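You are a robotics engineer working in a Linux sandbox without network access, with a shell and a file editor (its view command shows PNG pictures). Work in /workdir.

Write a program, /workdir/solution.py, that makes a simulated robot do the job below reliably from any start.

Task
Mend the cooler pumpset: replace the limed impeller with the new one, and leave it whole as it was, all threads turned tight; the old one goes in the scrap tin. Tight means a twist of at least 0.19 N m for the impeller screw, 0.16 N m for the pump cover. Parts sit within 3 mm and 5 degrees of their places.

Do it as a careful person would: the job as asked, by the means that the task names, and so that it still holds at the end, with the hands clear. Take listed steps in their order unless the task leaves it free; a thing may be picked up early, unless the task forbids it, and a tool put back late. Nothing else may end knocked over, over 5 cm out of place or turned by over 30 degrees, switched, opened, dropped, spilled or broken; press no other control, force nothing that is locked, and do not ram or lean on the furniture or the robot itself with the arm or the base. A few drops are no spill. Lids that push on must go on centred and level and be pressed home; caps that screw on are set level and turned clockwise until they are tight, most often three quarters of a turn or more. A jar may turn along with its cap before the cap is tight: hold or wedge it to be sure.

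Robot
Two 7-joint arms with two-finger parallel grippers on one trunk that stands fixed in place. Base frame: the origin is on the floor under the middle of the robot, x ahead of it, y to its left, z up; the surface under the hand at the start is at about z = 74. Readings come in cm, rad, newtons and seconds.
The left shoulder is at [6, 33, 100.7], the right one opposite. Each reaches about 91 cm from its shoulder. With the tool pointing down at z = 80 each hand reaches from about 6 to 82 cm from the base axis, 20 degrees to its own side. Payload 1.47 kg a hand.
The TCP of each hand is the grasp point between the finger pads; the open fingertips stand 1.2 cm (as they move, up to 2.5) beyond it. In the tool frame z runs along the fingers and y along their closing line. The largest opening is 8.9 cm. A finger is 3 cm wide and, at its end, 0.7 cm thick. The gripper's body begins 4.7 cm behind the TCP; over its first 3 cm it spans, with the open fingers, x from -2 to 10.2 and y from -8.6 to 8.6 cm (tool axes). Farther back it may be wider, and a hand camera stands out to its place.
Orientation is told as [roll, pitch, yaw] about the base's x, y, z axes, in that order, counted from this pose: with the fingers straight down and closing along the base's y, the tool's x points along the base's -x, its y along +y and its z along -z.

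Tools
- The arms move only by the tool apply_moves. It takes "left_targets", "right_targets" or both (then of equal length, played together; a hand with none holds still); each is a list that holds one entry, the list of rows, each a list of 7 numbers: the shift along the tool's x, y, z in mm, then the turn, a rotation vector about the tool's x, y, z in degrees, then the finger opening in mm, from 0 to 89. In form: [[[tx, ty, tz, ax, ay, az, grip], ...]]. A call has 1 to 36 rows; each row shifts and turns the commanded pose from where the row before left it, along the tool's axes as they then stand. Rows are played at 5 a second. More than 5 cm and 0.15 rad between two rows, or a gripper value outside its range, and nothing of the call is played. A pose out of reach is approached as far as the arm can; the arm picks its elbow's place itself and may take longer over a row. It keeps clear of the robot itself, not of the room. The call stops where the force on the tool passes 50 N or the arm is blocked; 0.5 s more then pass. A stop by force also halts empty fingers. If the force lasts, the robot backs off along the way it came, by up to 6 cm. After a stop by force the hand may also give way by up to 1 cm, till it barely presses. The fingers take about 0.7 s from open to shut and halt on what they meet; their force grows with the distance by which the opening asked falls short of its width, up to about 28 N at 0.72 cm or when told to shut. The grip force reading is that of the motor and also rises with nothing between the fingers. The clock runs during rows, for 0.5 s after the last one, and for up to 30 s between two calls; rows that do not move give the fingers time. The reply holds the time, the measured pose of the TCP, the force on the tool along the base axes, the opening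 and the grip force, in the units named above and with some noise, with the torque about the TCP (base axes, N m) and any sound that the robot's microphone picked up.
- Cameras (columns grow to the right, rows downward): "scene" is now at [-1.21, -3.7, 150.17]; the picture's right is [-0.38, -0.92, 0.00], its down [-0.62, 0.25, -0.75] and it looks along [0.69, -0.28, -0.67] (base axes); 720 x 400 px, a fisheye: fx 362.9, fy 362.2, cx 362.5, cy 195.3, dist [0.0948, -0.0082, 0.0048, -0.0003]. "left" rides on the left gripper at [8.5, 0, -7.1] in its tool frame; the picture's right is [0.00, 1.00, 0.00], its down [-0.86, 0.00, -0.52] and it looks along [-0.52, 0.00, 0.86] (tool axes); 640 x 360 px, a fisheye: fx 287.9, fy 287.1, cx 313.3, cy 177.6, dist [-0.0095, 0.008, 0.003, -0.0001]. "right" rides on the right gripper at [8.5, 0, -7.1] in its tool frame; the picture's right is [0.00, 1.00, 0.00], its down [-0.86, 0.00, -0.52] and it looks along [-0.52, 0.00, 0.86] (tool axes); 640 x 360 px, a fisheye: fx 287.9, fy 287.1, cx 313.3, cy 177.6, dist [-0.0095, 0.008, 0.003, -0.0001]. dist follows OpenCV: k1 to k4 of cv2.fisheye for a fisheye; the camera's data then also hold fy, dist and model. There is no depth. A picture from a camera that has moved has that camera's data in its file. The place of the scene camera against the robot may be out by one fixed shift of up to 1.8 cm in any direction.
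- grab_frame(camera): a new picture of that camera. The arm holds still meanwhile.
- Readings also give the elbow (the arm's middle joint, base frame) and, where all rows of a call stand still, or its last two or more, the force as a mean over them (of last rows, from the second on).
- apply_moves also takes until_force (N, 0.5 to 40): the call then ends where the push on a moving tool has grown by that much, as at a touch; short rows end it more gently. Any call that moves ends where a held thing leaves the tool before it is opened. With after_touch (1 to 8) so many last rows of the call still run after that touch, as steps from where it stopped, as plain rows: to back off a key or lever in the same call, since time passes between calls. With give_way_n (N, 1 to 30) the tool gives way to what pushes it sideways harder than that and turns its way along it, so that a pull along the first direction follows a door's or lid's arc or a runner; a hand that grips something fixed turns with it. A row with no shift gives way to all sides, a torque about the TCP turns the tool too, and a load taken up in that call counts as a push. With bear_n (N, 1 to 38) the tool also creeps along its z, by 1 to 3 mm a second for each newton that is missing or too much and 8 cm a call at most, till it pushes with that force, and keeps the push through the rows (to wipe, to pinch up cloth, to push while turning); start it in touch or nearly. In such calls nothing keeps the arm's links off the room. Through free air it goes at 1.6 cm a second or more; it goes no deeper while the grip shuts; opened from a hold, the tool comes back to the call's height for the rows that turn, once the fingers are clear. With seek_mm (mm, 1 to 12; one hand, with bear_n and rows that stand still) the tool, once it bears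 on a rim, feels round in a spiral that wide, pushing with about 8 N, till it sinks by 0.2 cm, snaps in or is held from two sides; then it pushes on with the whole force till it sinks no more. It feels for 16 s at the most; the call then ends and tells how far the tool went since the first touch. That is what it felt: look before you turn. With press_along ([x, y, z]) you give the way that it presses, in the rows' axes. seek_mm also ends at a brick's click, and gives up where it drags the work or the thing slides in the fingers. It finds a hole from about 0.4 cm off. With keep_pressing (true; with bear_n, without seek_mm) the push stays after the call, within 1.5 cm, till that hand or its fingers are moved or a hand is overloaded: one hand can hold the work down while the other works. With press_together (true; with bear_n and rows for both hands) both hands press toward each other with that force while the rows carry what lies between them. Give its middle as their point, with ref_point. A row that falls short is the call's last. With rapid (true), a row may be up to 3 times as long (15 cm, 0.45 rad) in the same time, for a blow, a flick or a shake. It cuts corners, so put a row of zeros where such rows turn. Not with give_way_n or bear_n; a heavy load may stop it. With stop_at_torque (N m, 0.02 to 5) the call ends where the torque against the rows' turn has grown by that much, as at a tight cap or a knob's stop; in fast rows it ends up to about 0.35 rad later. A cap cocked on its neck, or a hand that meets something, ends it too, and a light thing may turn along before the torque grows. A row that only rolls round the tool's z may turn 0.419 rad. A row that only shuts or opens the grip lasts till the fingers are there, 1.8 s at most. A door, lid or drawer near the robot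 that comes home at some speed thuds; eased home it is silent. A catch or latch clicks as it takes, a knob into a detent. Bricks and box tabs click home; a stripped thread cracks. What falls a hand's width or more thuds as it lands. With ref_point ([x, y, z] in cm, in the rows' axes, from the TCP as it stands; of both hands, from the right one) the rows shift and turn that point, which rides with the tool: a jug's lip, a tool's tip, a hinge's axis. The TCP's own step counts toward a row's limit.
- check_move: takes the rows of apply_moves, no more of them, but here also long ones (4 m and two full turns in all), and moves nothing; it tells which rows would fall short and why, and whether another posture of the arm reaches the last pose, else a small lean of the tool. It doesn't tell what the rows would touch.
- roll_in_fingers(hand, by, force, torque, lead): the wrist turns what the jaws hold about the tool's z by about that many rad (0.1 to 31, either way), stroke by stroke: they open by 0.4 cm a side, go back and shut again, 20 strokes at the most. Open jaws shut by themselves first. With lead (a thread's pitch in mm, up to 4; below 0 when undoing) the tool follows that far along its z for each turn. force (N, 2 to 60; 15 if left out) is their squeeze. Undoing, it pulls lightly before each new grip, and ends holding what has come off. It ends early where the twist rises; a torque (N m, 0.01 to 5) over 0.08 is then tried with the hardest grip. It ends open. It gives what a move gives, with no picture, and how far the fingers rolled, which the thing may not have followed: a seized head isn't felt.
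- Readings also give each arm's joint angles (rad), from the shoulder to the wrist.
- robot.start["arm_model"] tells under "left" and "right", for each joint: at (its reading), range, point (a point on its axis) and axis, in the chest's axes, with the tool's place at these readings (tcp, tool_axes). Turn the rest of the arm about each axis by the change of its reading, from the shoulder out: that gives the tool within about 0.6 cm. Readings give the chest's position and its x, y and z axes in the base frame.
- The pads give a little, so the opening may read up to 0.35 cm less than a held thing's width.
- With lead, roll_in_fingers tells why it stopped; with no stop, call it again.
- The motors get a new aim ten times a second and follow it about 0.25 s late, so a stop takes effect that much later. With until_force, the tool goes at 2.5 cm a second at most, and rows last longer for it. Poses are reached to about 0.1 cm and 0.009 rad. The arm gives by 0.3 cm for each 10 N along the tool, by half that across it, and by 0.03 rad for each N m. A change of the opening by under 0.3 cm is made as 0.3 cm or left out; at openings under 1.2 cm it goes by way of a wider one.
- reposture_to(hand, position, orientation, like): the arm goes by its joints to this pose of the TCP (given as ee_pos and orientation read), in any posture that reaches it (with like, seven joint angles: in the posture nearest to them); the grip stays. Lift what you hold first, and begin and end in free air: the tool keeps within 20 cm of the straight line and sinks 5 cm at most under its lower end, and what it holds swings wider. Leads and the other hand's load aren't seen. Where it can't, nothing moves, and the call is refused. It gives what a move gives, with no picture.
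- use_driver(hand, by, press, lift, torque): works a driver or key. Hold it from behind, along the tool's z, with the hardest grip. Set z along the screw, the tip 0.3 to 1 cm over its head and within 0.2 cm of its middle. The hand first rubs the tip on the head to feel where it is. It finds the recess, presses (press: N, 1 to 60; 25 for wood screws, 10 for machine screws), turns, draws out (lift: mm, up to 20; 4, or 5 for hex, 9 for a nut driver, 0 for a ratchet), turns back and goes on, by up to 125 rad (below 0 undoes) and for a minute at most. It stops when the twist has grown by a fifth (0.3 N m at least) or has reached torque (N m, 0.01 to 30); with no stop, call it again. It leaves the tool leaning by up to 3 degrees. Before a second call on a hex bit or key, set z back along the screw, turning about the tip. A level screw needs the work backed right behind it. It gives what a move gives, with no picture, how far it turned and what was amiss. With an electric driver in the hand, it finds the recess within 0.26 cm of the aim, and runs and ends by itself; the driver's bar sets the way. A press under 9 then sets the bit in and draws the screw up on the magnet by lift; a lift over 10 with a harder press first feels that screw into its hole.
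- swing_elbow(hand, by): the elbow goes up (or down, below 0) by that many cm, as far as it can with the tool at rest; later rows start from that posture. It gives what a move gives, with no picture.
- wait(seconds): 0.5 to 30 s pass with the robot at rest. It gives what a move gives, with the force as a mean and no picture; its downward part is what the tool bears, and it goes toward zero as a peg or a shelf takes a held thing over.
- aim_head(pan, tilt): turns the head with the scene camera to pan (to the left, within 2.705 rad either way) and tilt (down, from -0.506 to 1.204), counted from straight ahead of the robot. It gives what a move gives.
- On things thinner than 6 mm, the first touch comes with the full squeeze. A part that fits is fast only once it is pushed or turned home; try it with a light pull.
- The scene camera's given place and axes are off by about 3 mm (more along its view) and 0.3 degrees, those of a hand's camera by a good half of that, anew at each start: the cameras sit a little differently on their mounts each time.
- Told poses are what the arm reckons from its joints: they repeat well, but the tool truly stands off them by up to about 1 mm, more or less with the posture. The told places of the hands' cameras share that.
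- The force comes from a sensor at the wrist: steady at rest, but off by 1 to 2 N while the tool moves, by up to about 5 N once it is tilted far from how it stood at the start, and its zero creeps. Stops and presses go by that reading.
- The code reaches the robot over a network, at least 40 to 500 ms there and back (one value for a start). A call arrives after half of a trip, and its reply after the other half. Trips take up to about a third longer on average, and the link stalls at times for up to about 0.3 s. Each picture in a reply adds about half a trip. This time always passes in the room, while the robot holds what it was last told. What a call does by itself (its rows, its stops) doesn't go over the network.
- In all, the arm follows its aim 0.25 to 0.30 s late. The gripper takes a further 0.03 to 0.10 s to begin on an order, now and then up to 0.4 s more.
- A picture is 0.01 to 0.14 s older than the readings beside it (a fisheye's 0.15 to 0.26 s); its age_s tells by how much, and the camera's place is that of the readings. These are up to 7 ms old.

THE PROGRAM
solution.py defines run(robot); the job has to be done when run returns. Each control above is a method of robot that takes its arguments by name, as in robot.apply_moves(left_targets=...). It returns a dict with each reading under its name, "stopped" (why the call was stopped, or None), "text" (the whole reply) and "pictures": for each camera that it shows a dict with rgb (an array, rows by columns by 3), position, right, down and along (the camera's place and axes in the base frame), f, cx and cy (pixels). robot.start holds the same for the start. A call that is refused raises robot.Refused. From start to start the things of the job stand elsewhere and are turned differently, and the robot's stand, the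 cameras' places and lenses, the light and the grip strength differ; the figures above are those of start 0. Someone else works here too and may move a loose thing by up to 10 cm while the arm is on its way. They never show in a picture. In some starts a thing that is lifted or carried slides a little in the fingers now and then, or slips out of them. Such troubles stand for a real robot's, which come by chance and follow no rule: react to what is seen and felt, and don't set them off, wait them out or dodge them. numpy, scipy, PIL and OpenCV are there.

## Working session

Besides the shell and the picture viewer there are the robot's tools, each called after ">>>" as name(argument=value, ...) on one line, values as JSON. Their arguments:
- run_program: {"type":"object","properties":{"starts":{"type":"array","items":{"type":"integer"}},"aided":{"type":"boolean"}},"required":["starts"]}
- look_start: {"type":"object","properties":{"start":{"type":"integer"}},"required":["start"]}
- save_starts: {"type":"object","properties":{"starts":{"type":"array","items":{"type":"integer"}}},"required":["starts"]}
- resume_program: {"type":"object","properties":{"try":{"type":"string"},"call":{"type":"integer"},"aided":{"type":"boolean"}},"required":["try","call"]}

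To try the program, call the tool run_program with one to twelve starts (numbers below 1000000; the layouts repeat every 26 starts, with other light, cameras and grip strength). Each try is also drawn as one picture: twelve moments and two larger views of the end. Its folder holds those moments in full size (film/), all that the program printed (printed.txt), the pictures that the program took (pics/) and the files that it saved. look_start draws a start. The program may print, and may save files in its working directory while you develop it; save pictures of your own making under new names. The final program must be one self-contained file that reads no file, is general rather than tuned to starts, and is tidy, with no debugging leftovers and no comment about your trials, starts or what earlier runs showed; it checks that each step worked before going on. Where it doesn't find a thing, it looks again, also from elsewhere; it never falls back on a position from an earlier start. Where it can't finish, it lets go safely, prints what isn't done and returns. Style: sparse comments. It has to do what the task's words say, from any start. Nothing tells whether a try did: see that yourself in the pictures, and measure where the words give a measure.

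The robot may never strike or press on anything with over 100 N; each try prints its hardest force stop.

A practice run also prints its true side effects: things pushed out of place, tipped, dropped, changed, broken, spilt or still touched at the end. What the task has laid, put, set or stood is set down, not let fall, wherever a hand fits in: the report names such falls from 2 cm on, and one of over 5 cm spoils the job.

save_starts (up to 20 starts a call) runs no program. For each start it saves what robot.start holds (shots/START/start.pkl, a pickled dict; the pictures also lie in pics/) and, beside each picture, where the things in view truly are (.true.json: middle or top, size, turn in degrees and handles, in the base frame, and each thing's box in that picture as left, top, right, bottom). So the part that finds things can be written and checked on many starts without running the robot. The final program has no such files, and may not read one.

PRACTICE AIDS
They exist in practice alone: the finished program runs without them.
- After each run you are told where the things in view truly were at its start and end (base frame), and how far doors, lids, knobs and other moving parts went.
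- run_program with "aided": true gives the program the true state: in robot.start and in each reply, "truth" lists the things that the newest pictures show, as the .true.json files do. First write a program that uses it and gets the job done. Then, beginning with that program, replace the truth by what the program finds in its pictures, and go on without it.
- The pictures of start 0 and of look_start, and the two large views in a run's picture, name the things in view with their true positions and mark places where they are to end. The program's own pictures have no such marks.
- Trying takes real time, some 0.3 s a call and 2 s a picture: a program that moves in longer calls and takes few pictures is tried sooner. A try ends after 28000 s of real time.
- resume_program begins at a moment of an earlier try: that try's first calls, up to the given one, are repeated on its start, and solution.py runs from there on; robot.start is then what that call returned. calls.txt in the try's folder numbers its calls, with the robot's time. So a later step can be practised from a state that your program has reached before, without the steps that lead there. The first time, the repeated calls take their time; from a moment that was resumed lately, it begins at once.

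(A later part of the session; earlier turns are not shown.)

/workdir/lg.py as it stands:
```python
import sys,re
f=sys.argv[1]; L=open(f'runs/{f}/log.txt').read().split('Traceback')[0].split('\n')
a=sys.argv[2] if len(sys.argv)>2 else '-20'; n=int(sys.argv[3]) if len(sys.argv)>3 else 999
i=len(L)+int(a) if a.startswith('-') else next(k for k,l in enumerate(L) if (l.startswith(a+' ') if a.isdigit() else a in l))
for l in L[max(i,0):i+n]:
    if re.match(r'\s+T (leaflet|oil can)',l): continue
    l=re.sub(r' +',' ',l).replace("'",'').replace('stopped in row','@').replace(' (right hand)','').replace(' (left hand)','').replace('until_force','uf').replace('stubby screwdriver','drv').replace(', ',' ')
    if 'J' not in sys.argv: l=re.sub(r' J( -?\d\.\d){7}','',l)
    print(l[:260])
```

```bash
cd /workdir; for s in 378 365 366; do echo "== $s"; python3 ev.py 026_start$s PUMP 120; done
```

```text
== 378
47:STEP carry cover
54:DROP cover [54.0 -24.3 82.2]
55:TROUBLE dropped on purpose
61:find [55.8 -20.5 77.4]t126 s0.55 (T[57.0 -21.4 76.7]t20)
61:across 125.8 12.4 y-150.0 tl[-12.4 21.6 -0.] 120.3 0.7
66:put 56. -46. 74.] 0.3
73:find [55.8 -43.3 74.1]t0 s0.71 (T[55.8 -43.3 75.9]t0)
73:STEP carry cover
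73:STEP remove_strainer
73:STEP remove_cover
73:STEP carry screwdriver
81:DROP screwdriver [64.9 -4.8 102.1]
82:TROUBLE dropped on purpose
85:FORCE
85:TROUBLE the right arm did not get where it should
91:find None s0.0 (T[54.7 -19.6 75.5]t115)
98:findO [56.3 -23.7 75.0]t85 s0.35 (T[54.7 -19.6 75.5]t115)
106:find [55.9 -23.5 75.5]t82 s0.34 (T[54.7 -19.6 75.5]t115)
106:across 82.6 6.1 y-66.2 tl[9.1 4.0 0.] 92.6 0.0
110:LEFT
110:TROUBLE the screwdriver slipped out of the fingers
116:find [44.0 -1.1 74.1]t74 s0.43 (T[40.5 0.8 75.6]t22)
122:find [43.9 -1.1 74.1]t73 s0.42 (T[40.5 0.8 75.6]t22)
122:across 72.9 0.2 y-30.9 tl[-5.1 -8.5 -0.] 62.9 0.0
132:hole screwdriver 0 4.4
136:hole screwdriver 0.6 0.6
137:STEP carry screwdriver
137:STEP remove_strainer
137:STEP remove_cover
137:STEP carry cover
144:DROP cover [56.3 -17.1 89.0]
145:TROUBLE dropped on purpose
151:find [56.4 -17.0 74.1]t0 s0.81 (T[56.4 -17.2 75.9]t0)
151:STEP carry cover
151:STEP remove_strainer
151:STEP remove_cover
151:STEP carry screwdriver
153:TROUBLE the screwdriver is not where it was
160:findO [65.9 -47.1 79.4]t118 s0.34 (T[65.7 -39.0 75.4]t100)
169:find [64.1 -34.9 74.1]t75 s0.33 (T[65.7 -39.0 75.4]t100)
169:across 75.3 0.2 y-256.8 tl[9.7 2.2 -0.] 65.3 0.0
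178:hole screwdriver 0 4.3
181:hole screwdriver 0.6 0.4
182:STEP carry screwdriver
184:TROUBLE the screwdriver is not where it was
191:findO [57.1 -44.8 74.2]t79 s0.38 (T[59.9 -37.0 75.6]t0)
200:find [61.6 -33.0 74.1]t74 s0.36 (T[59.9 -37.0 75.6]t0)
200:across 74.5 0.2 y-294.9 tl[9.0 -4.2 -0.] 64.5 0.0
209:hole screwdriver 0 4.5
217:hole screwdriver 0.6 2.7
218:STEP carry screwdriver
220:TROUBLE the screwdriver is not where it was
227:findO [57.3 -50.7 80.8]t129 s0.32 (T[65.6 -53.4 75.0]t154)
236:find [69.2 -55.5 74.1]t76 s0.42 (T[65.6 -53.4 75.0]t154)
236:across 75.9 1.2 y-206.4 tl[-20.0 -40.3  0.] -30.9 0.0
246:hole screwdriver 0 0.1
247:STEP carry screwdriver
249:TROUBLE the screwdriver is not where it was
256:findO [72.1 -37.6 76.8]t83 s0.46 (T[69.5 -32.7 79.9]t166)
265:find [69.3 -36.9 79.6]t79 s0.37 (T[69.5 -32.7 79.9]t166)
271:find [69.4 -36.9 79.7]t79 s0.4 (T[69.5 -32.7 79.9]t166)
271:across 79.7 3.1 y-90.0 tl[-25.  0.0 -0.] 54.7 0.0
281:hole screwdriver 0 2.1
282:STEP carry screwdriver
290:DROP screwdriver [65.7 -10.2 102.1]
291:TROUBLE dropped on purpose
297:find [58.1 -16.9 76.2]t87 s0.27 (T[62.5 -17.3 76.1]t82)
303:find [58.1 -17.7 77.7]t104 s0.34 (T[62.5 -17.3 76.1]t82)
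303:across 104.5 11.5 y-182.1 tl[-1.3 -34.9 0.] 139.5 0.0
308:put 56. -46. 74.] 0.4
315:find [54.9 -45.0 74.1]t73 s0.34 (T[56.6 -41.3 75.4]t100)
315:across 73.3 0.2 y-114.3 tl[-9.1 4.1 -0.] 63.3 0.0
319:LEFT
319:TROUBLE the screwdriver slipped out of the fingers
325:find [55.0 -50.7 74.1]t74 s0.36 (T[58.5 -48.2 75.4]t78)
331:find [55.4 -51.1 76.8]t98 s0.33 (T[58.5 -48.2 75.4]t78)
331:across 98.1 5.9 y-132.5 tl[-14.7 13.5 -0.] 78.1 0.0
337:put 56. -46. 74.] 0.4
344:find [55.2 -45.2 74.1]t71 s0.35 (T[57.2 -41.6 75.4]t78)
344:across 71.6 0.2 y-111.8 tl[-4.6 1.8 -0.] 66.6 0.0
348:LEFT
348:TROUBLE the screwdriver slipped out of the fingers
== 365
43:STEP loosen_screw
60:hole screwdriver 0 -0.3
61:STEP remove_impeller
111:DROP limed impeller [49.9 2.0 82.6]
112:TROUBLE dropped on purpose
121:findC [49.9 1.9 74.0]t0 s0.73 (T[50.1 2.0 75.4]t0)
127:find [50.0 1.9 74.]t0 s0.53 (T[50.1 2.0 75.4]t0)
127:STEP remove_impeller
127:STEP fit_impeller
140:STEP screw trip
149:DROP screw [57.0 -5.1 96.2]
150:TROUBLE dropped on purpose
150:STEP screw trip
165:findC [58.3 -5. 73.4]t0 s1.25 (T[57.8 -5.2 74.5]t61)
172:across 133.0 inf None None None
172:shove 133.0 -1.1 y-180.0 tl[-28.2 -28.2 0.] [0. 8. 0.]
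185:findC [58.0 -2.2 73.4]t0 s1.21 (T[57.7 -2.0 74.5]t61)
191:across 133.0 inf None None None
191:shove 133.0 -4.8 y7.1e-15 tl[-0. -27. 0.] [0. 8. 0.]
204:findC [58.6 1.4 73.4]t0 s1.07 (T[57.7 -2.0 74.5]t61)
210:across 180.0 inf None None None
210:shove 180.0 -7.1 y-202.5 tl[-7.  -12.1 0.] [1.5 3.7 0.]
223:findC [59.4 2.8 73.4]t0 s1.01 (T[58.6 2.5 74.8]t180)
229:across 180.0 inf None None None
229:shove 180.0 -7.1 y247.5 tl[0. 0. 0.] [-3.7 1.5 0.]
242:findC [57.4 3.4 73.4]t0 s1.08 (T[56.1 3.5 74.9]t160)
248:across 180.0 inf None None None
248:shove 180.0 -7.1 y22.5 tl[0. 0. 0.] [-1.5 3.7 0.]
253:TROUBLE the screw does not come upright
253:STEP screw trip
268:findC [56.3 5.0 73.4]t0 s1.08 (T[55.7 5.1 74.9]t132)
275:across 133.0 inf None None None
275:shove 133.0 -7.4 y-112.5 tl[0. 0. 0.] [-12.0 4.9 0.]
289:findC [70.3 -2.7 75.2]t0 s0.59 (T[52.9 5.9 74.8]t180)
295:across 61.0 inf None None None
295:shove 61.0 -2.9 y-135.0 tl[0. 0. 0.] [-9.1 9.1 0.]
299:TROUBLE the fingers met something beside the screw
299:STEP screw trip
314:findC [50.2 -21.8 73.4]t0 s0.57 (T[52.9 5.9 74.8]t180)
321:across 180.0 inf None None None
321:shove 180.0 -9.5 y270.0 tl[0. 0. 0.] [-4. 0. 0.]
336:findC [53.5 5.9 73.4]t0 s0.56 (T[52.9 5.9 74.8]t180)
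343:across 180.0 inf None None None
343:shove 180.0 -7.3 y44.9 tl[0. 27. 0.] [-9.1 9.1 0.]
357:findC [52.7 3.6 73.4]t0 s0.55 (T[47.7 8.9 74.8]t180)
363:across 61.0 8.2 y-160.0 tl[10.2 -28.1 0.] -31.0 0.0
367:TROUBLE the fingers missed the fallen screw
367:STEP screw trip
382:findC [48.8 7.8 73.4]t0 s0.65 (T[47.7 8.9 74.8]t180)
388:across 180.0 inf None None None
388:shove 180.0 -9.7 y225.0 tl[0. 0. 0.] [-2.8 2.8 0.]
401:findC [47.9 9. 73.4]t0 s0.6 (T[46.9 9.6 74.8]t180)
407:across 61.0 0.0 y-99.9 tl[0. -0. 0.] 61.0 0.0
411:LEFT
411:TROUBLE the screw slipped out of the fingers
411:STEP screw trip
426:findC [48.8 10.4 73.4]t0 s1.04 (T[47.6 10.8 74.5]t60)
432:across 61.0 1.4 y80.0 tl[-9.8 1.7 0.] 71.0 0.0
440:hole screw 0 0.5
441:STEP screw trip
451:DROP screw [56.3 -4.4 91.9]
452:TROUBLE dropped on purpose
452:STEP screw trip
== 366
43:STEP loosen_screw
60:hole screwdriver 0 0.0
61:STEP remove_impeller
114:put 50. 8. 74.] 0.0
115:STEP fit_impeller
127:STEP screw trip
136:DROP screw [56.5 5.0 93.0]
137:TROUBLE dropped on purpose
137:STEP screw trip
153:findC [58.3 5.0 73.4]t0 s1.86 (T[57.6 5.0 74.5]t61)
160:across 61.0 inf None None None
160:shove 61.0 -7.3 y1.4e-14 tl[7.  -12.1 0.] [0. 13. 0.]
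173:findC [58.3 9.8 73.4]t0 s1.34 (T[57.6 5.0 74.5]t61)
180:across 180.0 inf None None None
180:shove 180.0 -8.6 y-5.6e-14 tl[0. 0. 0.] [0. 8. 0.]
195:findC [58.6 15.4 73.4]t0 s1.04 (T[57.7 16.2 74.9]t165)
201:across 180.0 inf None None None
201:shove 180.0 -11.0 y247.5 tl[0. 0. 0.] [-3.7 1.5 0.]
214:findC [56.0 16.8 73.4]t0 s0.98 (T[55.7 17.0 74.8]t180)
221:across 180.0 inf None None None
221:shove 180.0 -11.1 y45.0 tl[0. 0. 0.] [-2.8 2.8 0.]
231:find [54.4 18.8 73.4]t0 s1.64 (T[54.1 18.8 74.9]t156)
237:across 180.0 inf None None None
237:shove 180.0 -10.7 y292.4 tl[0. 0. 0.] [-3.7 -1.5 0.]
241:TROUBLE the screw does not come upright
241:STEP screw trip
256:findC [54.1 17.4 73.4]t0 s1.06 (T[52.5 17.7 74.9]t133)
263:across 133.0 inf None None None
263:shove 133.0 -10.5 y-202.5 tl[0. 0. 0.] [1.5 3.7 0.]
277:findC [54.6 20.2 73.4]t0 s1.04 (T[53.9 20.6 74.9]t132)
283:across 133.0 inf None None None
283:shove 133.0 -10.2 y135.0 tl[7.  12.1 0.] [-2.8 -2.8 0.]
296:findC [52.7 18.5 73.4]t0 s0.8 (T[53.9 20.6 74.9]t132)
303:across 180.0 inf None None None
303:shove 180.0 -10.6 y-45.0 tl[0. 0. 0.] [2.8 2.8 0.]
317:findC [54.9 19.9 73.4]t0 s1.12 (T[54.5 20.6 74.9]t130)
323:across 133.0 inf None None None
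323:shove 133.0 -9.9 y-157.5 tl[-7.  -12.1 0.] [-1.5 3.7 0.]
337:findC [53.8 22.4 73.4]t0 s0.92 (T[52.7 23.3 74.9]t130)
343:across 133.0 inf None None None
343:shove 133.0 -11.1 y22.5 tl[0. 0. 0.] [1.5 -3.7 0.]
347:TROUBLE the screw does not come upright
347:STEP screw trip
362:findC [53.8 21.6 73.4]t0 s0.85 (T[53.5 21.5 74.9]t166)
369:across 180.0 inf None None None
369:shove 180.0 -10.0 y202.5 tl[-27. 0. 0.] [1.5 -3.7 0.]
379:find [54.4 19.9 73.4]t0 s1.29 (T[54.2 19.6 74.9]t164)
385:across 180.0 inf None None None
385:shove 180.0 -9.7 y315.0 tl[-27. 0. 0.] [-2.8 -2.8 0.]
398:findC [53.5 18.2 73.4]t0 s0.9 (T[53.0 18.3 74.8]t180)
405:across 180.0 inf None None None
405:shove 180.0 -10.0 y157.5 tl[27. 0. 0.] [1.5 3.7 0.]
418:findC [53.8 20.4 73.4]t0 s0.77 (T[53.8 20.6 74.8]t180)
```

```bash
cd /workdir; for s in 371 375 384 389; do echo "== $s"; python3 ev.py 026_start$s PUMP 120; done
```

```text
== 371
47:STEP loosen_screw
64:hole screwdriver 0 0.0
65:STEP remove_impeller
117:put 52. 4. 74.] 0.0
118:STEP fit_impeller
131:STEP screw trip
140:DROP screw [56.8 -1.2 88.6]
141:TROUBLE dropped on purpose
141:STEP screw trip
156:findC [69.5 -2.2 75.2]t0 s0.97 (T[57.0 -1.3 74.8]t0)
162:across 61.0 inf None None None
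162:shove 61.0 -4.8 y225.0 tl[-7.  -12.1 0.] [-9.1 9.1 0.]
165:TROUBLE the fingers met something beside the screw
165:STEP screw trip
180:findC [56.9 -0.8 73.4]t0 s0.59 (T[57.0 -1.3 74.8]t0)
186:across 61.0 5.2 y10.0 tl[-3.4 19.7  0.] -41.0 0.0
194:hole screw 0 0.8
195:STEP screw trip
202:TROUBLE the screw is no longer in the limed impeller
202:STEP screw trip
217:findC [54.6 -0.8 73.4]t0 s1.22 (T[54.5 -1.3 74.5]t61)
223:across 133.0 inf None None None
223:shove 133.0 -8.1 y270.0 tl[0. 0. 0.] [-13. 0. 0.]
236:findC [50.7 -2.4 73.4]t0 s1.05 (T[51.1 -2.2 74.9]t132)
242:across 133.0 inf None None None
242:shove 133.0 -7.6 y-112.5 tl[0. 0. 0.] [-12.0 4.9 0.]
252:find [47.1 -0.5 73.4]t0 s1.35 (T[46.9 -0.4 74.5]t61)
258:find [47.4 -0.8 73.4]t0 s1.0 (T[46.9 -0.4 74.5]t61)
264:across 61.0 3.1 y-30.0 tl[10.  17.3 0.] -41.0 0.0
272:hole screw 0 0.5
282:DROP screw [67.4 -9.9 98.1]
283:TROUBLE dropped on purpose
283:STEP screw trip
298:findC [77.3 -12.5 73.4]t0 s1.58 (T[77.5 -12.6 74.9]t132)
305:across 133.0 inf None None None
305:shove 133.0 -6.0 y-225.0 tl[7.  -12.1 0.] [2.8 2.8 0.]
318:findC [80.1 -10.6 73.4]t0 s0.98 (T[79.6 -11.2 74.8]t180)
325:across 180.0 inf None None None
325:shove 180.0 -6.1 y-157.4 tl[7.  -12.1 0.] [1.5 -3.7 0.]
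330:TROUBLE a place is out of reach of the right arm
330:STEP screw trip
338:TROUBLE a place is out of reach of the right arm
338:STEP screw trip
344:TROUBLE a place is out of reach of the right arm
344:STEP screw trip
352:TROUBLE a place is out of reach of the right arm
352:STEP screw trip
358:TROUBLE a place is out of reach of the right arm
== 375
47:STEP loosen_screw
68:hole screwdriver 0 -0.0
69:STEP remove_impeller
122:put 52. 4. 74.] 0.0
123:STEP fit_impeller
135:STEP screw trip
144:DROP screw [53.5 2.1 83.2]
145:TROUBLE dropped on purpose
145:STEP screw trip
160:findC [54.6 2.5 73.4]t0 s0.64 (T[53.5 2.2 74.8]t0)
166:across 133.0 inf None None None
166:shove 133.0 -3.7 y135.0 tl[0. 0. 0.] [5.6 5.6 0.]
179:findC [58.6 6.7 73.4]t0 s1.41 (T[58.1 7.0 74.5]t61)
186:across 61.0 0.0 y230.0 tl[0. -0. 0.] 61.0 0.0
193:hole screw 0 -0.9
194:STEP screw trip
197:TROUBLE the limed impeller is not where it was
206:findC [44.9 1.1 74.0]t0 s0.8 (T[44.6 1.3 75.4]t0)
212:find [44.5 1.2 74.0]t0 s0.87 (T[44.6 1.3 75.4]t0)
212:STEP screw trip
220:TROUBLE the screw is no longer in the limed impeller
220:STEP screw trip
235:findC [52.7 3.6 73.4]t0 s1.19 (T[52.1 4.1 74.5]t61)
241:across 61.0 0.0 y139.9 tl[-0. -0. 0.] 61.0 0.0
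248:hole screw 0 0.6
259:DROP screw [62.8 -9.0 98.5]
260:TROUBLE dropped on purpose
260:STEP screw trip
275:findC [53.5 -11.1 73.4]t0 s0.96 (T[52.7 -10.2 74.8]t180)
282:across 180.0 inf None None None
282:shove 180.0 -3.0 y135.0 tl[0. 0. 0.] [-9.1 -9.1 0.]
296:findC [49.9 -13.1 73.4]t0 s1.31 (T[49.5 -13.6 74.5]t61)
302:across 61.0 7.0 y-310.0 tl[-15.3 12.8 0.] -41.0 0.0
310:hole screw 0 0.4
311:STEP screw trip
320:DROP screw [63.3 -8.1 98.6]
321:TROUBLE dropped on purpose
321:STEP screw trip
336:findC [51.8 5.9 73.4]t0 s1.03 (T[50.8 6.2 74.5]t60)
342:across 61.0 0.0 y139.9 tl[-0. -0. 0.] 61.0 0.0
350:hole screw 0 0.4
351:STEP screw trip
361:DROP screw [51.8 3.4 82.1]
362:TROUBLE dropped on purpose
362:STEP screw trip
377:findC [52.7 3.1 73.4]t0 s0.79 (T[51.7 3.5 74.8]t0)
383:across 133.0 inf None None None
383:shove 133.0 -11.1 y135.0 tl[0. 0. 0.] [2.8 2.8 0.]
396:findC [53.8 4.2 73.4]t0 s1.07 (T[53.1 4.7 74.5]t61)
403:across 61.0 0.0 y220.0 tl[0. -0. 0.] 61.0 0.0
410:hole screw 0 0.6
411:STEP screw trip
421:DROP screw [61.6 -0.6 91.6]
422:TROUBLE dropped on purpose
422:STEP screw trip
437:findC [61.6 -0.8 73.4]t0 s1.81 (T[61.3 -0.3 74.5]t60)
443:across 61.0 inf None None None
443:shove 61.0 -2.7 y90.0 tl[-40. 0. 0.] [-8. 0. 0.]
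456:findC [61.1 -0.5 73.4]t0 s1.39 (T[60.6 -0.5 74.5]t60)
462:across 61.0 inf None None None
462:shove 61.0 -1.1 y-90.0 tl[-28.2 -28.2 0.] [-8. 0. 0.]
== 384
47:STEP loosen_screw
74:hole screwdriver 0 0.0
75:STEP remove_impeller
126:DROP limed impeller [60.6 1.7 99.1]
127:TROUBLE dropped on purpose
136:findC [52.7 4.9 74.0]t0 s0.82 (T[52.9 4.9 75.4]t0)
142:find [52.8 4.8 74.]t0 s0.7 (T[52.9 4.9 75.4]t0)
142:STEP remove_impeller
142:STEP fit_impeller
155:STEP screw trip
162:TROUBLE the screw is no longer in the limed impeller
162:STEP screw trip
178:findC [54.4 2.2 73.4]t0 s0.64 (T[64.9 101.3 0.5]t61)
184:across 61.0 6.3 y-250.0 tl[-18.7 -6.8 0.] -41.0 0.0
188:TROUBLE the fingers missed the fallen screw
188:STEP screw trip
204:findC [54.6 2.5 73.4]t0 s0.63 (T[64.9 101.3 0.5]t61)
210:across 61.0 7.9 y110.0 tl[-18.7 -6.8 0.] -41.0 0.0
216:TROUBLE the fingers missed the fallen screw
216:STEP screw trip
231:findC [54.6 2.2 73.4]t0 s0.6 (T[64.9 101.3 0.5]t61)
237:across 180.0 inf None None None
237:shove 180.0 -2.9 y270.0 tl[40. 0. 0.] [-13. 0. 0.]
241:TROUBLE the fingers met something beside the screw
241:STEP screw trip
242:FORCE
242:TROUBLE the left arm did not get where it should
242:STEP screw trip
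243:TROUBLE the left arm did not get where it should
243:STEP screw trip
258:findC [52.1 -8.9 73.4]t0 s0.45 (T[64.9 101.3 0.5]t61)
264:across 133.0 inf None None None
264:shove 133.0 -10.4 y-292.5 tl[0. 0. 0.] [-3.7 1.5 0.]
277:findC [64.4 -5.2 75.2]t0 s0.5 (T[64.9 101.3 0.5]t61)
284:across 61.0 inf None None None
284:shove 61.0 3.8 y-247.5 tl[27. 0. 0.] [12.0 4.9 0.]
289:FORCE
289:TROUBLE the right arm did not get where it should
== 389
43:STEP loosen_screw
60:hole screwdriver 0 0.0
61:STEP remove_impeller
113:put 52. 4. 74.] 0.0
114:STEP fit_impeller
126:STEP screw trip
133:FORCE
134:FORCE
134:TROUBLE the right arm did not get where it should
135:STEP screw trip
144:DROP screw [59.4 -6.5 97.5]
145:TROUBLE dropped on purpose
145:STEP screw trip
160:findC [56.3 -4.7 73.4]t0 s0.78 (T[56.0 -4.8 74.8]t180)
167:across 180.0 inf None None None
167:shove 180.0 -8.7 y-22.5 tl[0. 0. 0.] [-4.9 -12.0 0.]
180:findC [55.5 -6.6 73.4]t0 s1.31 (T[55.2 -7.0 74.5]t61)
187:across 61.0 3.9 y-290.0 tl[-37.5 13.6 0.] -21.0 0.0
194:hole screw 0 0.3
195:STEP screw trip
204:DROP screw [56.6 -1.3 88.8]
205:TROUBLE dropped on purpose
205:STEP screw trip
220:findC [57.7 -1.3 73.4]t0 s1.11 (T[57.5 -1.3 74.5]t61)
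226:across 61.0 inf None None None
226:shove 61.0 -7.2 y135.0 tl[-19.0 -19.0 0.] [-9.1 -9.1 0.]
237:find [55.2 -4.4 73.4]t0 s0.72 (T[55.2 -4.3 74.9]t133)
243:find [54.9 -4.4 73.4]t0 s0.63 (T[55.2 -4.3 74.9]t133)
249:across 133.0 inf None None None
249:shove 133.0 -9.4 y-45.0 tl[0. 0. 0.] [-5.6 -5.6 0.]
262:findC [51.3 -9.7 73.4]t0 s0.96 (T[50.8 -9.3 74.8]t180)
269:across 180.0 inf None None None
269:shove 180.0 -10.3 y-22.5 tl[0. 0. 0.] [-1.5 -3.7 0.]
282:findC [50.4 -10.8 73.4]t0 s0.93 (T[50.3 -11.1 74.9]t133)
289:across 133.0 inf None None None
289:shove 133.0 -10.2 y-225.0 tl[0. 0. 0.] [-2.8 -2.8 0.]
299:find [48.5 -12. 73.4]t0 s1.28 (T[48.4 -12.3 74.8]t180)
305:across 180.0 inf None None None
305:shove 180.0 -9.9 y22.5 tl[0. 0. 0.] [1.5 -3.7 0.]
310:TROUBLE the screw does not come upright
310:STEP screw trip
325:findC [49.6 -13.6 73.4]t0 s1.27 (T[49.3 -14.5 74.9]t161)
331:across 180.0 inf None None None
331:shove 180.0 -10.0 y202.5 tl[0. 0. 0.] [1.5 -3.7 0.]
345:findC [49.9 -16.2 73.4]t0 s0.8 (T[50.0 -16.3 74.8]t180)
351:across 180.0 inf None None None
351:shove 180.0 -9.7 y-22.5 tl[7.  12.1 0.] [1.5 3.7 0.]
364:findC [50.4 -14.5 73.4]t0 s0.77 (T[50.7 -14.2 74.9]t145)
371:across 180.0 inf None None None
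371:shove 180.0 -9.7 y135.0 tl[0. 0. 0.] [-2.8 -2.8 0.]
383:find [49.6 -15.9 73.4]t0 s1.05 (T[49.2 -16.2 74.9]t132)
389:across 133.0 inf None None None
389:shove 133.0 -9.4 y67.5 tl[0. 0. 0.] [-3.7 1.5 0.]
401:find [46.8 -14.8 73.4]t0 s1.37 (T[46.6 -14.8 74.9]t132)
407:across 133.0 inf None None None
407:shove 133.0 -9.4 y247.5 tl[-7.  -12.1 0.] [3.7 -1.5 0.]
412:TROUBLE the screw does not come upright
412:STEP screw trip
425:find [48.8 -15.0 73.4]t0 s0.97 (T[46.6 -14.8 74.9]t132)
431:across 180.0 inf None None None
431:shove 180.0 -9.5 y44.9 tl[7.  -12.1 0.] [2.8 -2.8 0.]
445:findC [50.2 -16.4 73.4]t0 s0.95 (T[49.9 -16.9 74.9]t148)
451:across 180.0 inf None None None
451:shove 180.0 -8.2 y2.8e-14 tl[-28.2 -28.2 0.] [0. 4. 0.]
```

```bash
cd /workdir; python3 lg.py 026_start378 80 58 | cut -c1-230
```

```text
80 t192.8 R r6 [68.86 -31.41 87.25] [ -0.1 0.1 -179.6] F [0.2 -0.2 -1.1] Tz 0.0 w 3.14 
 T drv [68.9 -31.2 84.8] tilt 84 yaw 91.0 rel [ 0.04 -0.2 2.45]
 >> route right screwdriver 0 [ 69. -31. 87.] [ 65. -5. 102.] [88 88 88 88 88 88 88 88 88 87 90 94 100 102 102 102]
81 t198.4 R r23 [64.91 -4.89 102.16] [ 0. 0.1 -4.7] F [0.0 -0.1 -1.0] Tz 0.01 w 3.14 
 T drv [64.9 -5.2 99.7] tilt 85 yaw -93.0 rel [-0.02 -0.31 2.46]
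 >> DROP screwdriver [ 64.91 -4.89 102.16]
82 t200.0 R r4 [64.99 -4.93 102.15] [ 0.1 0. -4.7] F [0.1 -0.2 0.1] Tz 0.01 w 5.61 
 T drv [65.5 -6.1 96.6] tilt 91 yaw 164.0 rel [-0.6 -1.14 5.55]
 >> TROUBLE dropped on purpose
 >> route right None 0 [ 65. -5. 102.] [64. 1. 90.] [102 102 99 97 97 97 97 97]
83 t203.8 R r13 [64.36 1.32 89.95] [ 0.1 0. -84.5] F [0.1 -0.1 0.0] Tz 0.01 w 8.88 
 T drv [65.8 -5.9 96.6] tilt 88 yaw 179.0 
84 grab_frame {camera: right}
 >> route right None 2 [64. 1. 90.] [71. -5. 90.] [97 97 97 97 97 97 97 97 97 97 94]
85 t206.6 R r18 [63.37 -0.73 97.91] [ -0.8 2.5 -142.7] F [0.3 -0.8 0.0] Tz 0.0 w 8.88 @ 9: the force on the tool passed its limit at 56 N (the readings are from after the stop) stops so far: 1 the hardest at 56 N
 T drv [63.7 -7.7 95.7] tilt 119 yaw 62.0 rel [-4.06 5.77 1.96]
 >> TROUBLE the right arm did not get where it should
 >> route right None 3 [63. -1. 98.] [64. 1. 90.] [97 97 95 95 93 92 94 94]
86 t210.6 R r16 [64.31 1.47 89.98] [ -0.1 0. -84.6] F [0.0 0.0 -0.2] Tz 0.01 w 8.88 heard: thud stops so far: 1 the hardest at 56 N
 T new impeller [57.1 -22.5 75.4] tilt 0 yaw 49.0 
 T drv [54.7 -19.6 75.5] tilt 115 yaw -59.0 
87 grab_frame {camera: right}
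 >> route right None 0 [64. 1. 90.] [71. -5. 90.] [97 97 97 97 97 97 97 97 97]
88 t215.6 R r20 [71.2 -5.47 89.95] [ -0.3 1.2 175.3] F [-0.1 0.1 0.0] Tz 0.02 w 8.88 stops so far: 1 the hardest at 56 N
89 grab_frame {camera: right}
 >> route right None 0 [71. -5. 90.] [ 65. -11. 90.] [97 97 97 97 97 97 97 97]
90 t219.7 R r16 [65.29 -11.14 89.99] [ 0.3 0.2 93.3] F [0.0 0.0 -0.1] Tz 0.01 w 8.88 stops so far: 1 the hardest at 56 N
91 grab_frame {camera: right}
 >> find screwdriver [64.99 -4.93 76. ] None None 0.0
 >> route right None 0 [ 65. -11. 90.] [ 55. -54. 102.] [92 90 91 92 92 93 94 95 95 96 97 98 98 99 100 101 102]
92 t224.7 R r20 [54.89 -53.94 102.08] [ 0.1 0. 93.3] F [-0.1 0.0 -0.3] Tz 0.01 w 8.88 stops so far: 1 the hardest at 56 N
93 t226.4 L reposture_to [41.99 39.97 110.94] [-16.8 -1.2 41. ] F [1.3 -0.9 0.0] Tz -0.03 w 8.88 stops so far: 1 the hardest at 56 N
94 t231.7 R reposture_to [41.95 -39.96 110.98] [ 16.8 -1.4 -41.4] F [-0.6 -0.2 0.3] Tz 0.0 w 8.88 stops so far: 1 the hardest at 56 N
95 t233.0 R aim_head {pan: -0.3 tilt: 0.9} [41.97 -39.97 111.0] [ 16.8 -1.4 -41.4] F [-0.4 -0.2 0.3] Tz 0.01 w 8.88 stops so far: 1 the hardest at 56 N
96 grab_frame {camera: scene}
97 grab_frame {camera: left}
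98 grab_frame {camera: right}
 >> find screwdriver None [ 56.35 -23.77 75.09] [-0.42 0.9 0.07] 0.35
 >> route left None 2 [ 42. 40. 111.] [ 55. 54. 102.] [110 110 109 108 108 107 106 105 104 102 102]
99 t240.2 L r13 [54.96 54.09 102.06] [-0.1 0. 83.1] F [0.0 -0.4 -0.4] Tz -0.01 w 8.88 stops so far: 1 the hardest at 56 N
100 t244.1 R reposture_to [55.02 -54.04 102.03] [ 0.1 -0.1 156.8] F [0.0 0.1 -0.1] Tz 0.01 w 8.88 stops so far: 1 the hardest at 56 N
 >> route right None 0 [ 55. -54. 102.] [ 52. -14. 86.] [102 100 99 98 97 96 95 94 93 92 91 89 88 87 86 86 86 86]
101 t249.2 R r22 [52.41 -14.03 85.6] [ 0.3 0. -73.8] F [0.1 0.1 -0.2] Tz 0.01 w 8.88 stops so far: 1 the hardest at 56 N
102 grab_frame {camera: right}
 >> route right None 0 [ 52. -14. 86.] [ 57. -18. 86.] [85 85 88 90 90 90 90 90 90]
103 t252.9 R r14 [56.83 -18.14 85.6] [ -0.2 0.1 168.2] F [0.0 0.0 0.0] Tz 0.01 w 8.88 stops so far: 1 the hardest at 56 N
104 grab_frame {camera: right}
 >> route right None 0 [ 57. -18. 86.] [ 52. -21. 86.] [85 85 85 85 85 85 85 85]
105 t255.8 R r10 [52.09 -20.64 85.6] [-0.1 0.1 68.1] F [0.1 0.0 -0.2] Tz 0.01 w 8.88 stops so far: 1 the hardest at 56 N
106 grab_frame {camera: right}
 >> find screwdriver [ 53.39 -17.44 75.59] [ 55.95 -23.57 75.57] [-0.4 0.91 0.13] 0.34
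 >> across screwdriver 82.62 6.17 Pose(p=array([ 53.25 -17.43 77.78]) yaw=np.float64(-66.27536831130857) tilt=array([9.15 4.02 0. ])) 92.62 0.0
 >> route right None 0 [ 52. -21. 86.] [ 53. -17. 83.] [85 85 86 86 86 86 86 86 86 86 86 86 86]
107 t265.0 R r20 [53.29 -17.45 82.97] [ -0.1 10.1 -66.4] F [0.0 -0.6 0.2] Tz 0.0 w 5.41 stops so far: 1 the hardest at 56 N
108 t268.2 R r13 {uf: 3.0} [53.25 -17.46 77.84] [ -0.1 10.1 -66.4] F [0.2 -0.7 0.0] Tz 0.0 w 5.41 stops so far: 1 the hardest at 56 N
109 t269.5 R r2 [53.26 -17.46 77.86] [ -0.1 10.1 -66.4] F [-0.1 -0.8 0.3] Tz 0.01 w 3.6 stops so far: 1 the hardest at 56 N
 >> route right screwdriver 0 [ 53. -17. 78.] [36. 11. 80.] [85 85 87 87 87 87 87 86 86 86 84 81 81 81 81]
110 t274.2 R r23 [35.71 11.36 81.64] [ 0.1 2.6 -51.3] F [0.2 -0.1 -0.1] Tz 0.01 w 0.0 @ 20: the held thing left the tool stops so far: 1 the hardest at 56 N
```

```bash
cd /workdir; for d in runs/023_*; do s=$(basename $d); python3 ev.py $s - | grep -n -i -A14 "DROP screw " | cut -c1-130 | head -40 | sed "s/^/$s /" | cut -c10-; done | head -150
```

```text
338 19:141:DROP screw [65. -5.0 98.3]
338 20-142:TROUBLE dropped on purpose
338 21-142:STEP fit_screw
338 22-146:TROUBLE the screw does not sit on the pump
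338 23-158:find [71.4 2.4 73.4]t0 s0.39 (T[62.4 14.7 74.9]t60)
338 24-165:findO [21. -47.9 73.4]t0 s0.64 (T[62.4 14.7 74.9]t60)
338 25-174:find [21. -46.8 73.4]t0 s0.23 (T[62.4 14.7 74.9]t60)
338 26-181:findO [21.5 9.2 73.4]t0 s0.61 (T[62.4 14.7 74.9]t60)
338 27-190:find [21. 17.3 73.4]t0 s0.19 (T[62.4 14.7 74.9]t60)
338 28-197:findO [21. -37.5 73.4]t0 s0.65 (T[62.4 14.7 74.9]t60)
338 29-205:TROUBLE the right arm did not get where it should
338 30-254:find [21. -50.4 73.4]t0 s0.22 (T[62.4 14.7 74.9]t60)
338 31-261:findO [21. -47.6 73.4]t0 s0.75 (T[62.4 14.7 74.9]t60)
338 32-270:find [21. -50.7 73.4]t0 s0.22 (T[62.4 14.7 74.9]t60)
338 33-277:findO [49.2 2.2 73.4]t0 s0.55 (T[62.4 14.7 74.9]t60)
342 13:125:DROP screw [52.0 -2.1 90.2]
342 14-126:TROUBLE dropped on purpose
342 15-139:find [52.0 -2. 73.4]t0 s1.06 (T[52.0 -2.0 74.8]t0)
342 16-145:across 133.0 7.2 y-30.0 tl[0. 0. 0.] 133.0 0.0
342 17-150:put 56. -34. 74.] 0.1
342 18-163:find [56.5 -33.3 73.4]t0 s1.37 (T[56.0 -33.2 74.5]t61)
342 19-169:across 61.0 0.0 y-260.0 tl[-0. -0. 0.] 61.0 0.0
342 20-177:hole screw 0 0.5
342 21-178:STEP fit_screw
342 22-186:TROUBLE the fingers missed the screw
342 23-187:STEP fit_screw
342 24-244:STEP tighten_screw
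342 25-259:hole screwdriver 0 0.0
342 26-260:STEP fit_cover
342 27-268:DROP cover [62.9 5.9 97.8]
345 29:241:DROP screw [57.0 -1.0 91.4]
345 30-242:TROUBLE dropped on purpose
345 31-255:find [56.8 -0.8 73.4]t0 s0.67 (T[57.0 -1.0 74.8]t0)
345 32-261:across 180.0 8.8 y300.0 tl[0. 0. 0.] 180.0 0.0
345 33-267:put 58. 42. 74.] -0.1
345 34-280:find [58.2 41.1 73.4]t0 s1.62 (T[58.0 41.2 74.5]t61)
345 35-286:across 61.0 0.0 y260.0 tl[0. -0. 0.] 61.0 0.0
345 36-295:hole screw 0 0.5
345 37-296:STEP fit_screw
345 38-352:TROUBLE the screw has not run in
345 39-352:STEP fit_screw
345 40-359:LEFT
345 41-385:STEP tighten_screw
345 42-399:hole screwdriver 0 -0.0
345 43-400:STEP fit_cover
351 35:194:DROP screw [49.9 -9.9 90.3]
351 36-195:TROUBLE dropped on purpose
351 37-207:find [59.3 -1.4 73.4]t0 s0.29 (T[49.5 -9.9 76.5]t0)
351 38-214:findO [25.7 54. 73.4]t0 s0.65 (T[49.5 -9.9 76.5]t0)
351 39-223:find [27.4 55.6 73.4]t0 s0.31 (T[49.5 -9.9 76.5]t0)
351 40-230:findO [31.3 56.2 73.4]t0 s0.66 (T[49.5 -9.9 76.5]t0)
351 41-239:find [31.9 55.6 73.4]t0 s0.3 (T[49.5 -9.9 76.5]t0)
351 42-246:findO [21. -13.4 73.4]t0 s0.55 (T[49.5 -9.9 76.5]t0)
351 43-255:find [21. -5.6 73.4]t0 s0.21 (T[49.5 -9.9 76.5]t0)
351 44-262:findO [21. -2.2 73.4]t0 s0.62 (T[49.5 -9.9 76.5]t0)
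351 45-270:find [21. -3.1 73.4]t0 s0.21 (T[49.5 -9.9 76.5]t0)
351 46-277:findO [21. 47.2 73.4]t0 s0.63 (T[49.5 -9.9 76.5]t0)
351 47-286:find [21.2 46.7 73.4]t0 s0.24 (T[49.5 -9.9 76.5]t0)
351 48-293:findO [21. -33.9 73.4]t0 s0.52 (T[49.5 -9.9 76.5]t0)
351 49-293:TROUBLE the screw is not to be found
357 32:208:DROP screw [52.0 -8.2 92.0]
357 33-209:TROUBLE dropped on purpose
357 34-221:find [58.8 -1.7 73.4]t0 s0.27 (T[51.8 -8.1 74.8]t33)
357 35-228:findO [27.1 54.2 73.4]t0 s0.59 (T[51.8 -8.1 74.8]t33)
357 36-237:find [28. 55.6 73.4]t0 s0.33 (T[51.8 -8.1 74.8]t33)
357 37-244:findO [21.2 48.6 73.4]t0 s0.48 (T[51.8 -8.1 74.8]t33)
357 38-253:find [21.2 47.5 73.4]t0 s0.24 (T[51.8 -8.1 74.8]t33)
357 39-260:findO [21.2 -44.8 73.4]t0 s0.45 (T[51.8 -8.1 74.8]t33)
357 40-269:find [21.2 -45.1 73.4]t0 s0.21 (T[51.8 -8.1 74.8]t33)
357 41-276:findO [21.5 -52.4 73.4]t0 s0.48 (T[51.8 -8.1 74.8]t33)
357 42-284:find [21.5 -53.5 73.4]t0 s0.25 (T[51.8 -8.1 74.8]t33)
357 43-291:findO [58.8 -0.6 73.4]t0 s0.48 (T[51.8 -8.1 74.8]t33)
357 44-300:find [58.5 -3.1 73.4]t0 s0.35 (T[51.8 -8.1 74.8]t33)
357 45-307:findO [75.3 -17.1 73.4]t0 s0.46 (T[51.8 -8.1 74.8]t33)
357 46-307:TROUBLE the screw is not to be found
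360 23:159:DROP screw [54.2 1.3 89.7]
360 24-160:TROUBLE dropped on purpose
360 25-172:find [54.3 1.0 73.4]t0 s0.59 (T[54.2 1.3 74.8]t0)
360 26-178:across 180.0 10.5 y-260.0 tl[-0. -0. 0.] 180.0 0.0
360 27-184:put 56. -44. 74.] -0.2
360 28-197:find [57.4 -43.7 73.4]t0 s1.07 (T[56.8 -43.2 74.5]t60)
360 29-203:across 133.0 7.2 y-50.0 tl[0. 0. 0.] 133.0 0.0
360 30-208:put 56. -44. 74.] -0.0
360 31-221:find [55.7 -43.7 73.4]t0 s0.93 (T[55.6 -43.9 74.8]t180)
360 32-227:across 180.0 8.8 y-250.0 tl[-0. -0. 0.] 180.0 0.0
360 33-232:put 56. -44. 74.] 0.0
360 34-245:find [56.2 -42.0 73.4]t0 s1.37 (T[56.1 -42.0 74.8]t180)
360 35-251:across 180.0 8.8 y-330.0 tl[-0. 0. 0.] 180.0 0.0
360 36-256:put 56. -44. 74.] -0.0
360 37-257:TROUBLE the screw does not come upright
```

```bash
cd /workdir; for a in "378 316 4" "378 345 4" "376 78 4" "376 66 5" "376 94 20" "368 62 5" "365 408 4"; do set -- $a; echo "== $1"; python3 lg.py 026_start$1 $2 $3 | cut -c1-170 | sed 's/stops so far.*//'; done
```

```text
== 378
316 t853.4 R r19 [57.73 -38.8 82.07] [ 0. -10.1 -114.2] F [0.2 -0.1 0.0] Tz 0.02 w 5.35 
317 t856.8 R r14 {uf: 3.0} [57.74 -38.91 76.79] [ 0. -10.1 -114.2] F [0.2 0.1 -0.1] Tz 0.01 w 5.35 
318 t858.3 R r2 [57.73 -38.92 76.82] [ 0. -10.1 -114.2] F [0.3 0.2 0.2] Tz 0.02 w 3.23 
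 >> route right screwdriver 0 [ 58. -39. 77.] [ 69. -32. 89.] [82 82 83 84 84 84 85 88 88 88 89 89 89]
== 378
345 t916.1 R r19 [57.74 -39.04 82.03] [ -0.1 -4.7 -111.8] F [0.1 -0.4 0.2] Tz 0.01 w 5.41 
346 t919.4 R r13 {uf: 3.0} [57.73 -39.13 76.84] [ -0.1 -4.7 -111.8] F [0.2 -0.5 0.2] Tz 0.01 w 5.41 
347 t920.8 R r2 [57.73 -39.06 76.9] [ 0.2 -5. -111.8] F [0.1 0.0 0.0] Tz 0.01 w 3.2 
 T drv [57.2 -41.7 75.4] tilt 79 yaw -103.0 rel [-2.51 0.48 1.73]
== 376
78 t205.4 R r20 [39.03 14.56 82.1] [ 0.2 -15. -66.7] F [0.0 -0.5 -0.2] Tz 0.0 w 5.41 
79 t208.7 R r13 {uf: 3.0} [39.1 14.49 76.9] [ 0.2 -15. -66.7] F [-0.1 -0.5 -0.3] Tz 0.01 w 5.41 
80 t210.4 R r2 [39.09 14.48 76.91] [ 0.2 -14.9 -66.7] F [-0.4 -0.8 -0.2] Tz 0.0 w 3.16 
 T drv [40.5 12.1 75.4] tilt 78 yaw -59.0 rel [-2.26 0.35 2.17]
== 376
66 t171.1 R r18 [74.42 -40.94 81.92] [ 0. -5.1 -140.6] F [0.3 -0.3 -0.2] Tz -0.01 w 5.36 
67 t174.4 R r13 {uf: 3.0} [74.41 -40.97 76.68] [ -0.1 -5.1 -140.6] F [0.1 -0.5 -0.1] Tz -0.01 w 5.36 
68 t175.8 R r2 [74.41 -40.96 76.7] [ -0.1 -5.1 -140.6] F [-0.1 -0.5 0.1] Tz -0.01 w 3.2 
 >> route right screwdriver 1 [ 74. -41. 77.] [39. 15. 80.] [82 84 84 84 84 84 85 86 87 87 87 87 86 86 85 83 83 83 83 82 81 81 81 81 81 81]
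69 t184.1 R r36 [39.09 14.57 79.66] [ 0.3 -10.2 -65.7] F [0.2 -0.4 -0.7] Tz 0.01 w 3.2 
== 376
94 t238.2 R r9 [39.29 15.25 82.11] [ 0. -15. -61.3] F [-0.2 -0.5 -0.1] Tz 0.02 w 5.41 
95 t241.7 R r14 {uf: 3.0} [39.29 15.28 76.88] [ 0. -15. -61.3] F [0.0 -0.6 -0.3] Tz 0.02 w 5.41 
96 t242.9 R r2 [39.29 15.29 76.91] [ 0.1 -14.9 -61.3] F [-0.1 -0.4 -0.3] Tz 0.03 w 3.16 
 >> route right screwdriver 0 [39. 15. 77.] [ 69. -33. 89.] [81 81 82 82 83 83 85 86 86 86 85 89 91 91 91 92 89 89 89 89 89]
97 t249.8 R r30 [68.57 -33.19 89.33] [ -0.4 63. -91.7] F [-0.4 1.6 -1.0] Tz -0.03 w 3.16 
 T drv [68.9 -32.4 86.2] tilt 83 yaw -44.0 rel [-2.42 0.32 2.13]
98 t250.8 R r2 [68.55 -33.18 89.75] [ -0.4 63. -91.7] F [-0.3 1.7 -1.1] Tz -0.02 w 3.16 
 T drv [68.9 -32.4 86.6] tilt 83 yaw -45.0 rel [-2.45 0.34 2.13]
99 t253.9 R r26 {uf: 5.85} [68.57 -33.18 86.99] [ -0.4 63. -91.6] F [-0.1 1.8 0.1] Tz -0.02 w 3.16 @ 12: TOUCH
 T drv [68.9 -32.3 83.8] tilt 83 yaw -44.0 rel [-2.44 0.32 2.24]
100 t255.2 R r17 {uf: 5.85} [68.57 -33.19 86.99] [ -0.4 63.1 -91.7] F [-0.1 1.9 0.3] Tz -0.02 w 3.16 @ 3: TOUCH
101 t272.5 R r3 {bear_n: 5 seek_mm: 5 press_along: [-0.8918588840403638 0.0 0.45231375278480873]} [68.09 -32.93 86.95] [ 0.2 63. -91.4] F [-0.5 -0.2 4.7] Tz 0.0 w 3.16 th
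 T drv [68.4 -32.1 83.8] tilt 83 yaw -46.0 rel [-2.43 0.28 2.18]
102 t273.8 R r18 {uf: 6.0} [68.13 -32.84 86.98] [ 0.1 63.1 -91.4] F [-0.2 0.8 0.5] Tz 0.0 w 3.16 @ 3: TOUCH
 T drv [68.5 -32.1 83.8] tilt 83 yaw -47.0 rel [-2.5 0.35 2.11]
 >> hole screwdriver 0 4.57
103 t274.9 R r2 [68.41 -33.7 87.31] [ 0. 63.2 -91.4] F [-0.3 1.8 -0.9] Tz -0.01 w 3.16 
 T drv [68.8 -32.9 84.1] tilt 83 yaw -46.0 rel [-2.5 0.37 2.17]
104 t276.4 R r18 {uf: 5.85} [68.5 -33.72 86.95] [ 0.1 63.2 -91.3] F [0.0 1.7 0.0] Tz 0.0 w 3.16 @ 4: TOUCH
 T drv [68.8 -32.9 83.8] tilt 83 yaw -46.0 rel [-2.44 0.28 2.16]
== 368
62 t180.8 R r12 {uf: 5.0} [69.0 -21.86 82.0] [-0.1 0. 87.9] F [-0.1 -0.4 0.4] Tz 0.0 w 5.4 
63 t183.0 R r1 [69.01 -21.86 82.02] [-0.1 0. 87.9] F [0.1 -0.3 0.4] Tz 0.0 w 3.49 
64 t186.2 R r8 [68.97 -21.89 82.01] [ 0. 0.1 178. ] F [0.4 -0.1 0.7] Tz 0.0 w 3.13 
 T drv [69.0 -21.6 79.5] tilt 85 yaw 91.0 rel [ 0.01 -0.29 2.51]
65 t188.5 R r6 [69.0 -21.93 87.13] [ 0. 0. 178.] F [0.0 -0.5 -0.9] Tz 0.0 w 3.13 
== 365
408 t1220.3 R r7 [47.26 10.86 80.96] [ -0.2 -0.1 -100. ] F [0.3 -0.3 -0.6] Tz 0.0 w 3.55 
409 t1223.3 R r11 {uf: 3.0} [47.22 10.86 76.64] [ -0.2 -0.1 -100. ] F [0.2 -0.3 -0.3] Tz 0.0 w 3.55 
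410 t1225.0 R r2 [47.23 10.86 76.67] [ -0.2 -0.1 -100. ] F [0.2 -0.4 -0.2] Tz 0.0 w 1.56 
 T impeller screw [47.1 9.6 74.8] tilt 180 yaw 160.0 rel [-1.26 0.1 1.87]
```

```bash
cd /workdir; cat ovl.py | head -40; cat mont.py; ls runs/026_start378/ runs/026_start378/pics | head -30; grep -c . runs/026_start378/calls.txt; head -5 runs/026_start378/calls.txt
```

```text
import sys,json,cv2,numpy as np
exec(open('src/a_vision.py').read())
def load(f):
    d=json.load(open(f[:-4]+'.json')); d['rgb']=cv2.imread(f)[...,::-1]; return d
if __name__=='__main__':
  pump=np.array([65,0,74.]); ims=[]
  for f in sys.argv[1:]:
    pic=load(f); v=View(pic); S=6
    c=v.project(pump+[0,-6,7]); x0,y0=int(c[0]-62),int(c[1]-62); x0=max(x0,0);y0=max(y0,0)
    im=cv2.resize(np.ascontiguousarray(pic['rgb'][y0:y0+124,x0:x0+124,::-1]),None,fx=S,fy=S,interpolation=cv2.INTER_CUBIC)
    def poly(P,col): cv2.polylines(im,[np.int32((v.project(np.array(P))-[x0,y0]+.5)*S)],True,col,1)
    for r,h in [(4.4,2.3),(4.4,6),(4.4,9),(3.4,12),(3.0,14),(2.6,16.5)]: poly(pump+h*UP+r*circle(40),(0,0,255))
    poly(pump+[[-6,-9,2.3],[6,-9,2.3],[6,9,2.3],[-6,9,2.3]],(0,255,0))
    poly(pump+[[2,-29,5],[6,-29,5],[6,-19,5],[2,-19,5]],(0,255,0))
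    poly(pump+[[0,-3,11.5],[0,-7.5,11.5]],(255,0,0))
    ims.append(cv2.copyMakeBorder(im,0,744-im.shape[0],0,744-im.shape[1],0))
  cv2.imwrite('v/a.png',np.vstack([np.hstack(ims[:2]),np.hstack(ims[2:4])]))
import sys,cv2,numpy as np
# usage: mont.py out scale cols rot(0/1) files[:x0,y0,x1,y1]...
out,sc,cols,rot=sys.argv[1],float(sys.argv[2]),int(sys.argv[3]),int(sys.argv[4])
ims=[]
for a in sys.argv[5:]:
    f,_,c=a.partition(':')
    im=cv2.imread(f)
    if c:
        x0,y0,x1,y1=map(int,c.split(',')); im=im[y0:y1,x0:x1]
    if rot: im=im[::-1,::-1]
    im=cv2.resize(im,None,fx=sc,fy=sc,interpolation=cv2.INTER_CUBIC)
    cv2.putText(im,f.split('/')[-1][:-4],(4,14),0,0.5,(0,255,255),1)
    ims.append(im)
h=max(i.shape[0] for i in ims); w=max(i.shape[1] for i in ims)
rows=-(-len(ims)//cols)
W=np.zeros((rows*h,cols*w,3),np.uint8)
for k,i in enumerate(ims): W[k//cols*h:k//cols*h+i.shape[0],k%cols*w:k%cols*w+i.shape[1]]=i
cv2.imwrite(out,W)
runs/026_start378/:
calls.txt
film
film.png
log.txt
pics
printed.txt
solution.py

runs/026_start378/pics:
000_left.json
000_left.png
000_right.json
000_right.png
000_scene.json
000_scene.png
005_scene.json
005_scene.png
006_left.json
006_left.png
007_right.json
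007_right.png
015_right.json
015_right.png
066_right.json
066_right.png
075_right.json
075_right.png
078_right.json
078_right.png
348
1 2.1 s reposture_to
2 4.4 s reposture_to
3 5.6 s aim_head
4 5.7 s grab_frame
5 6.0 s grab_frame
```

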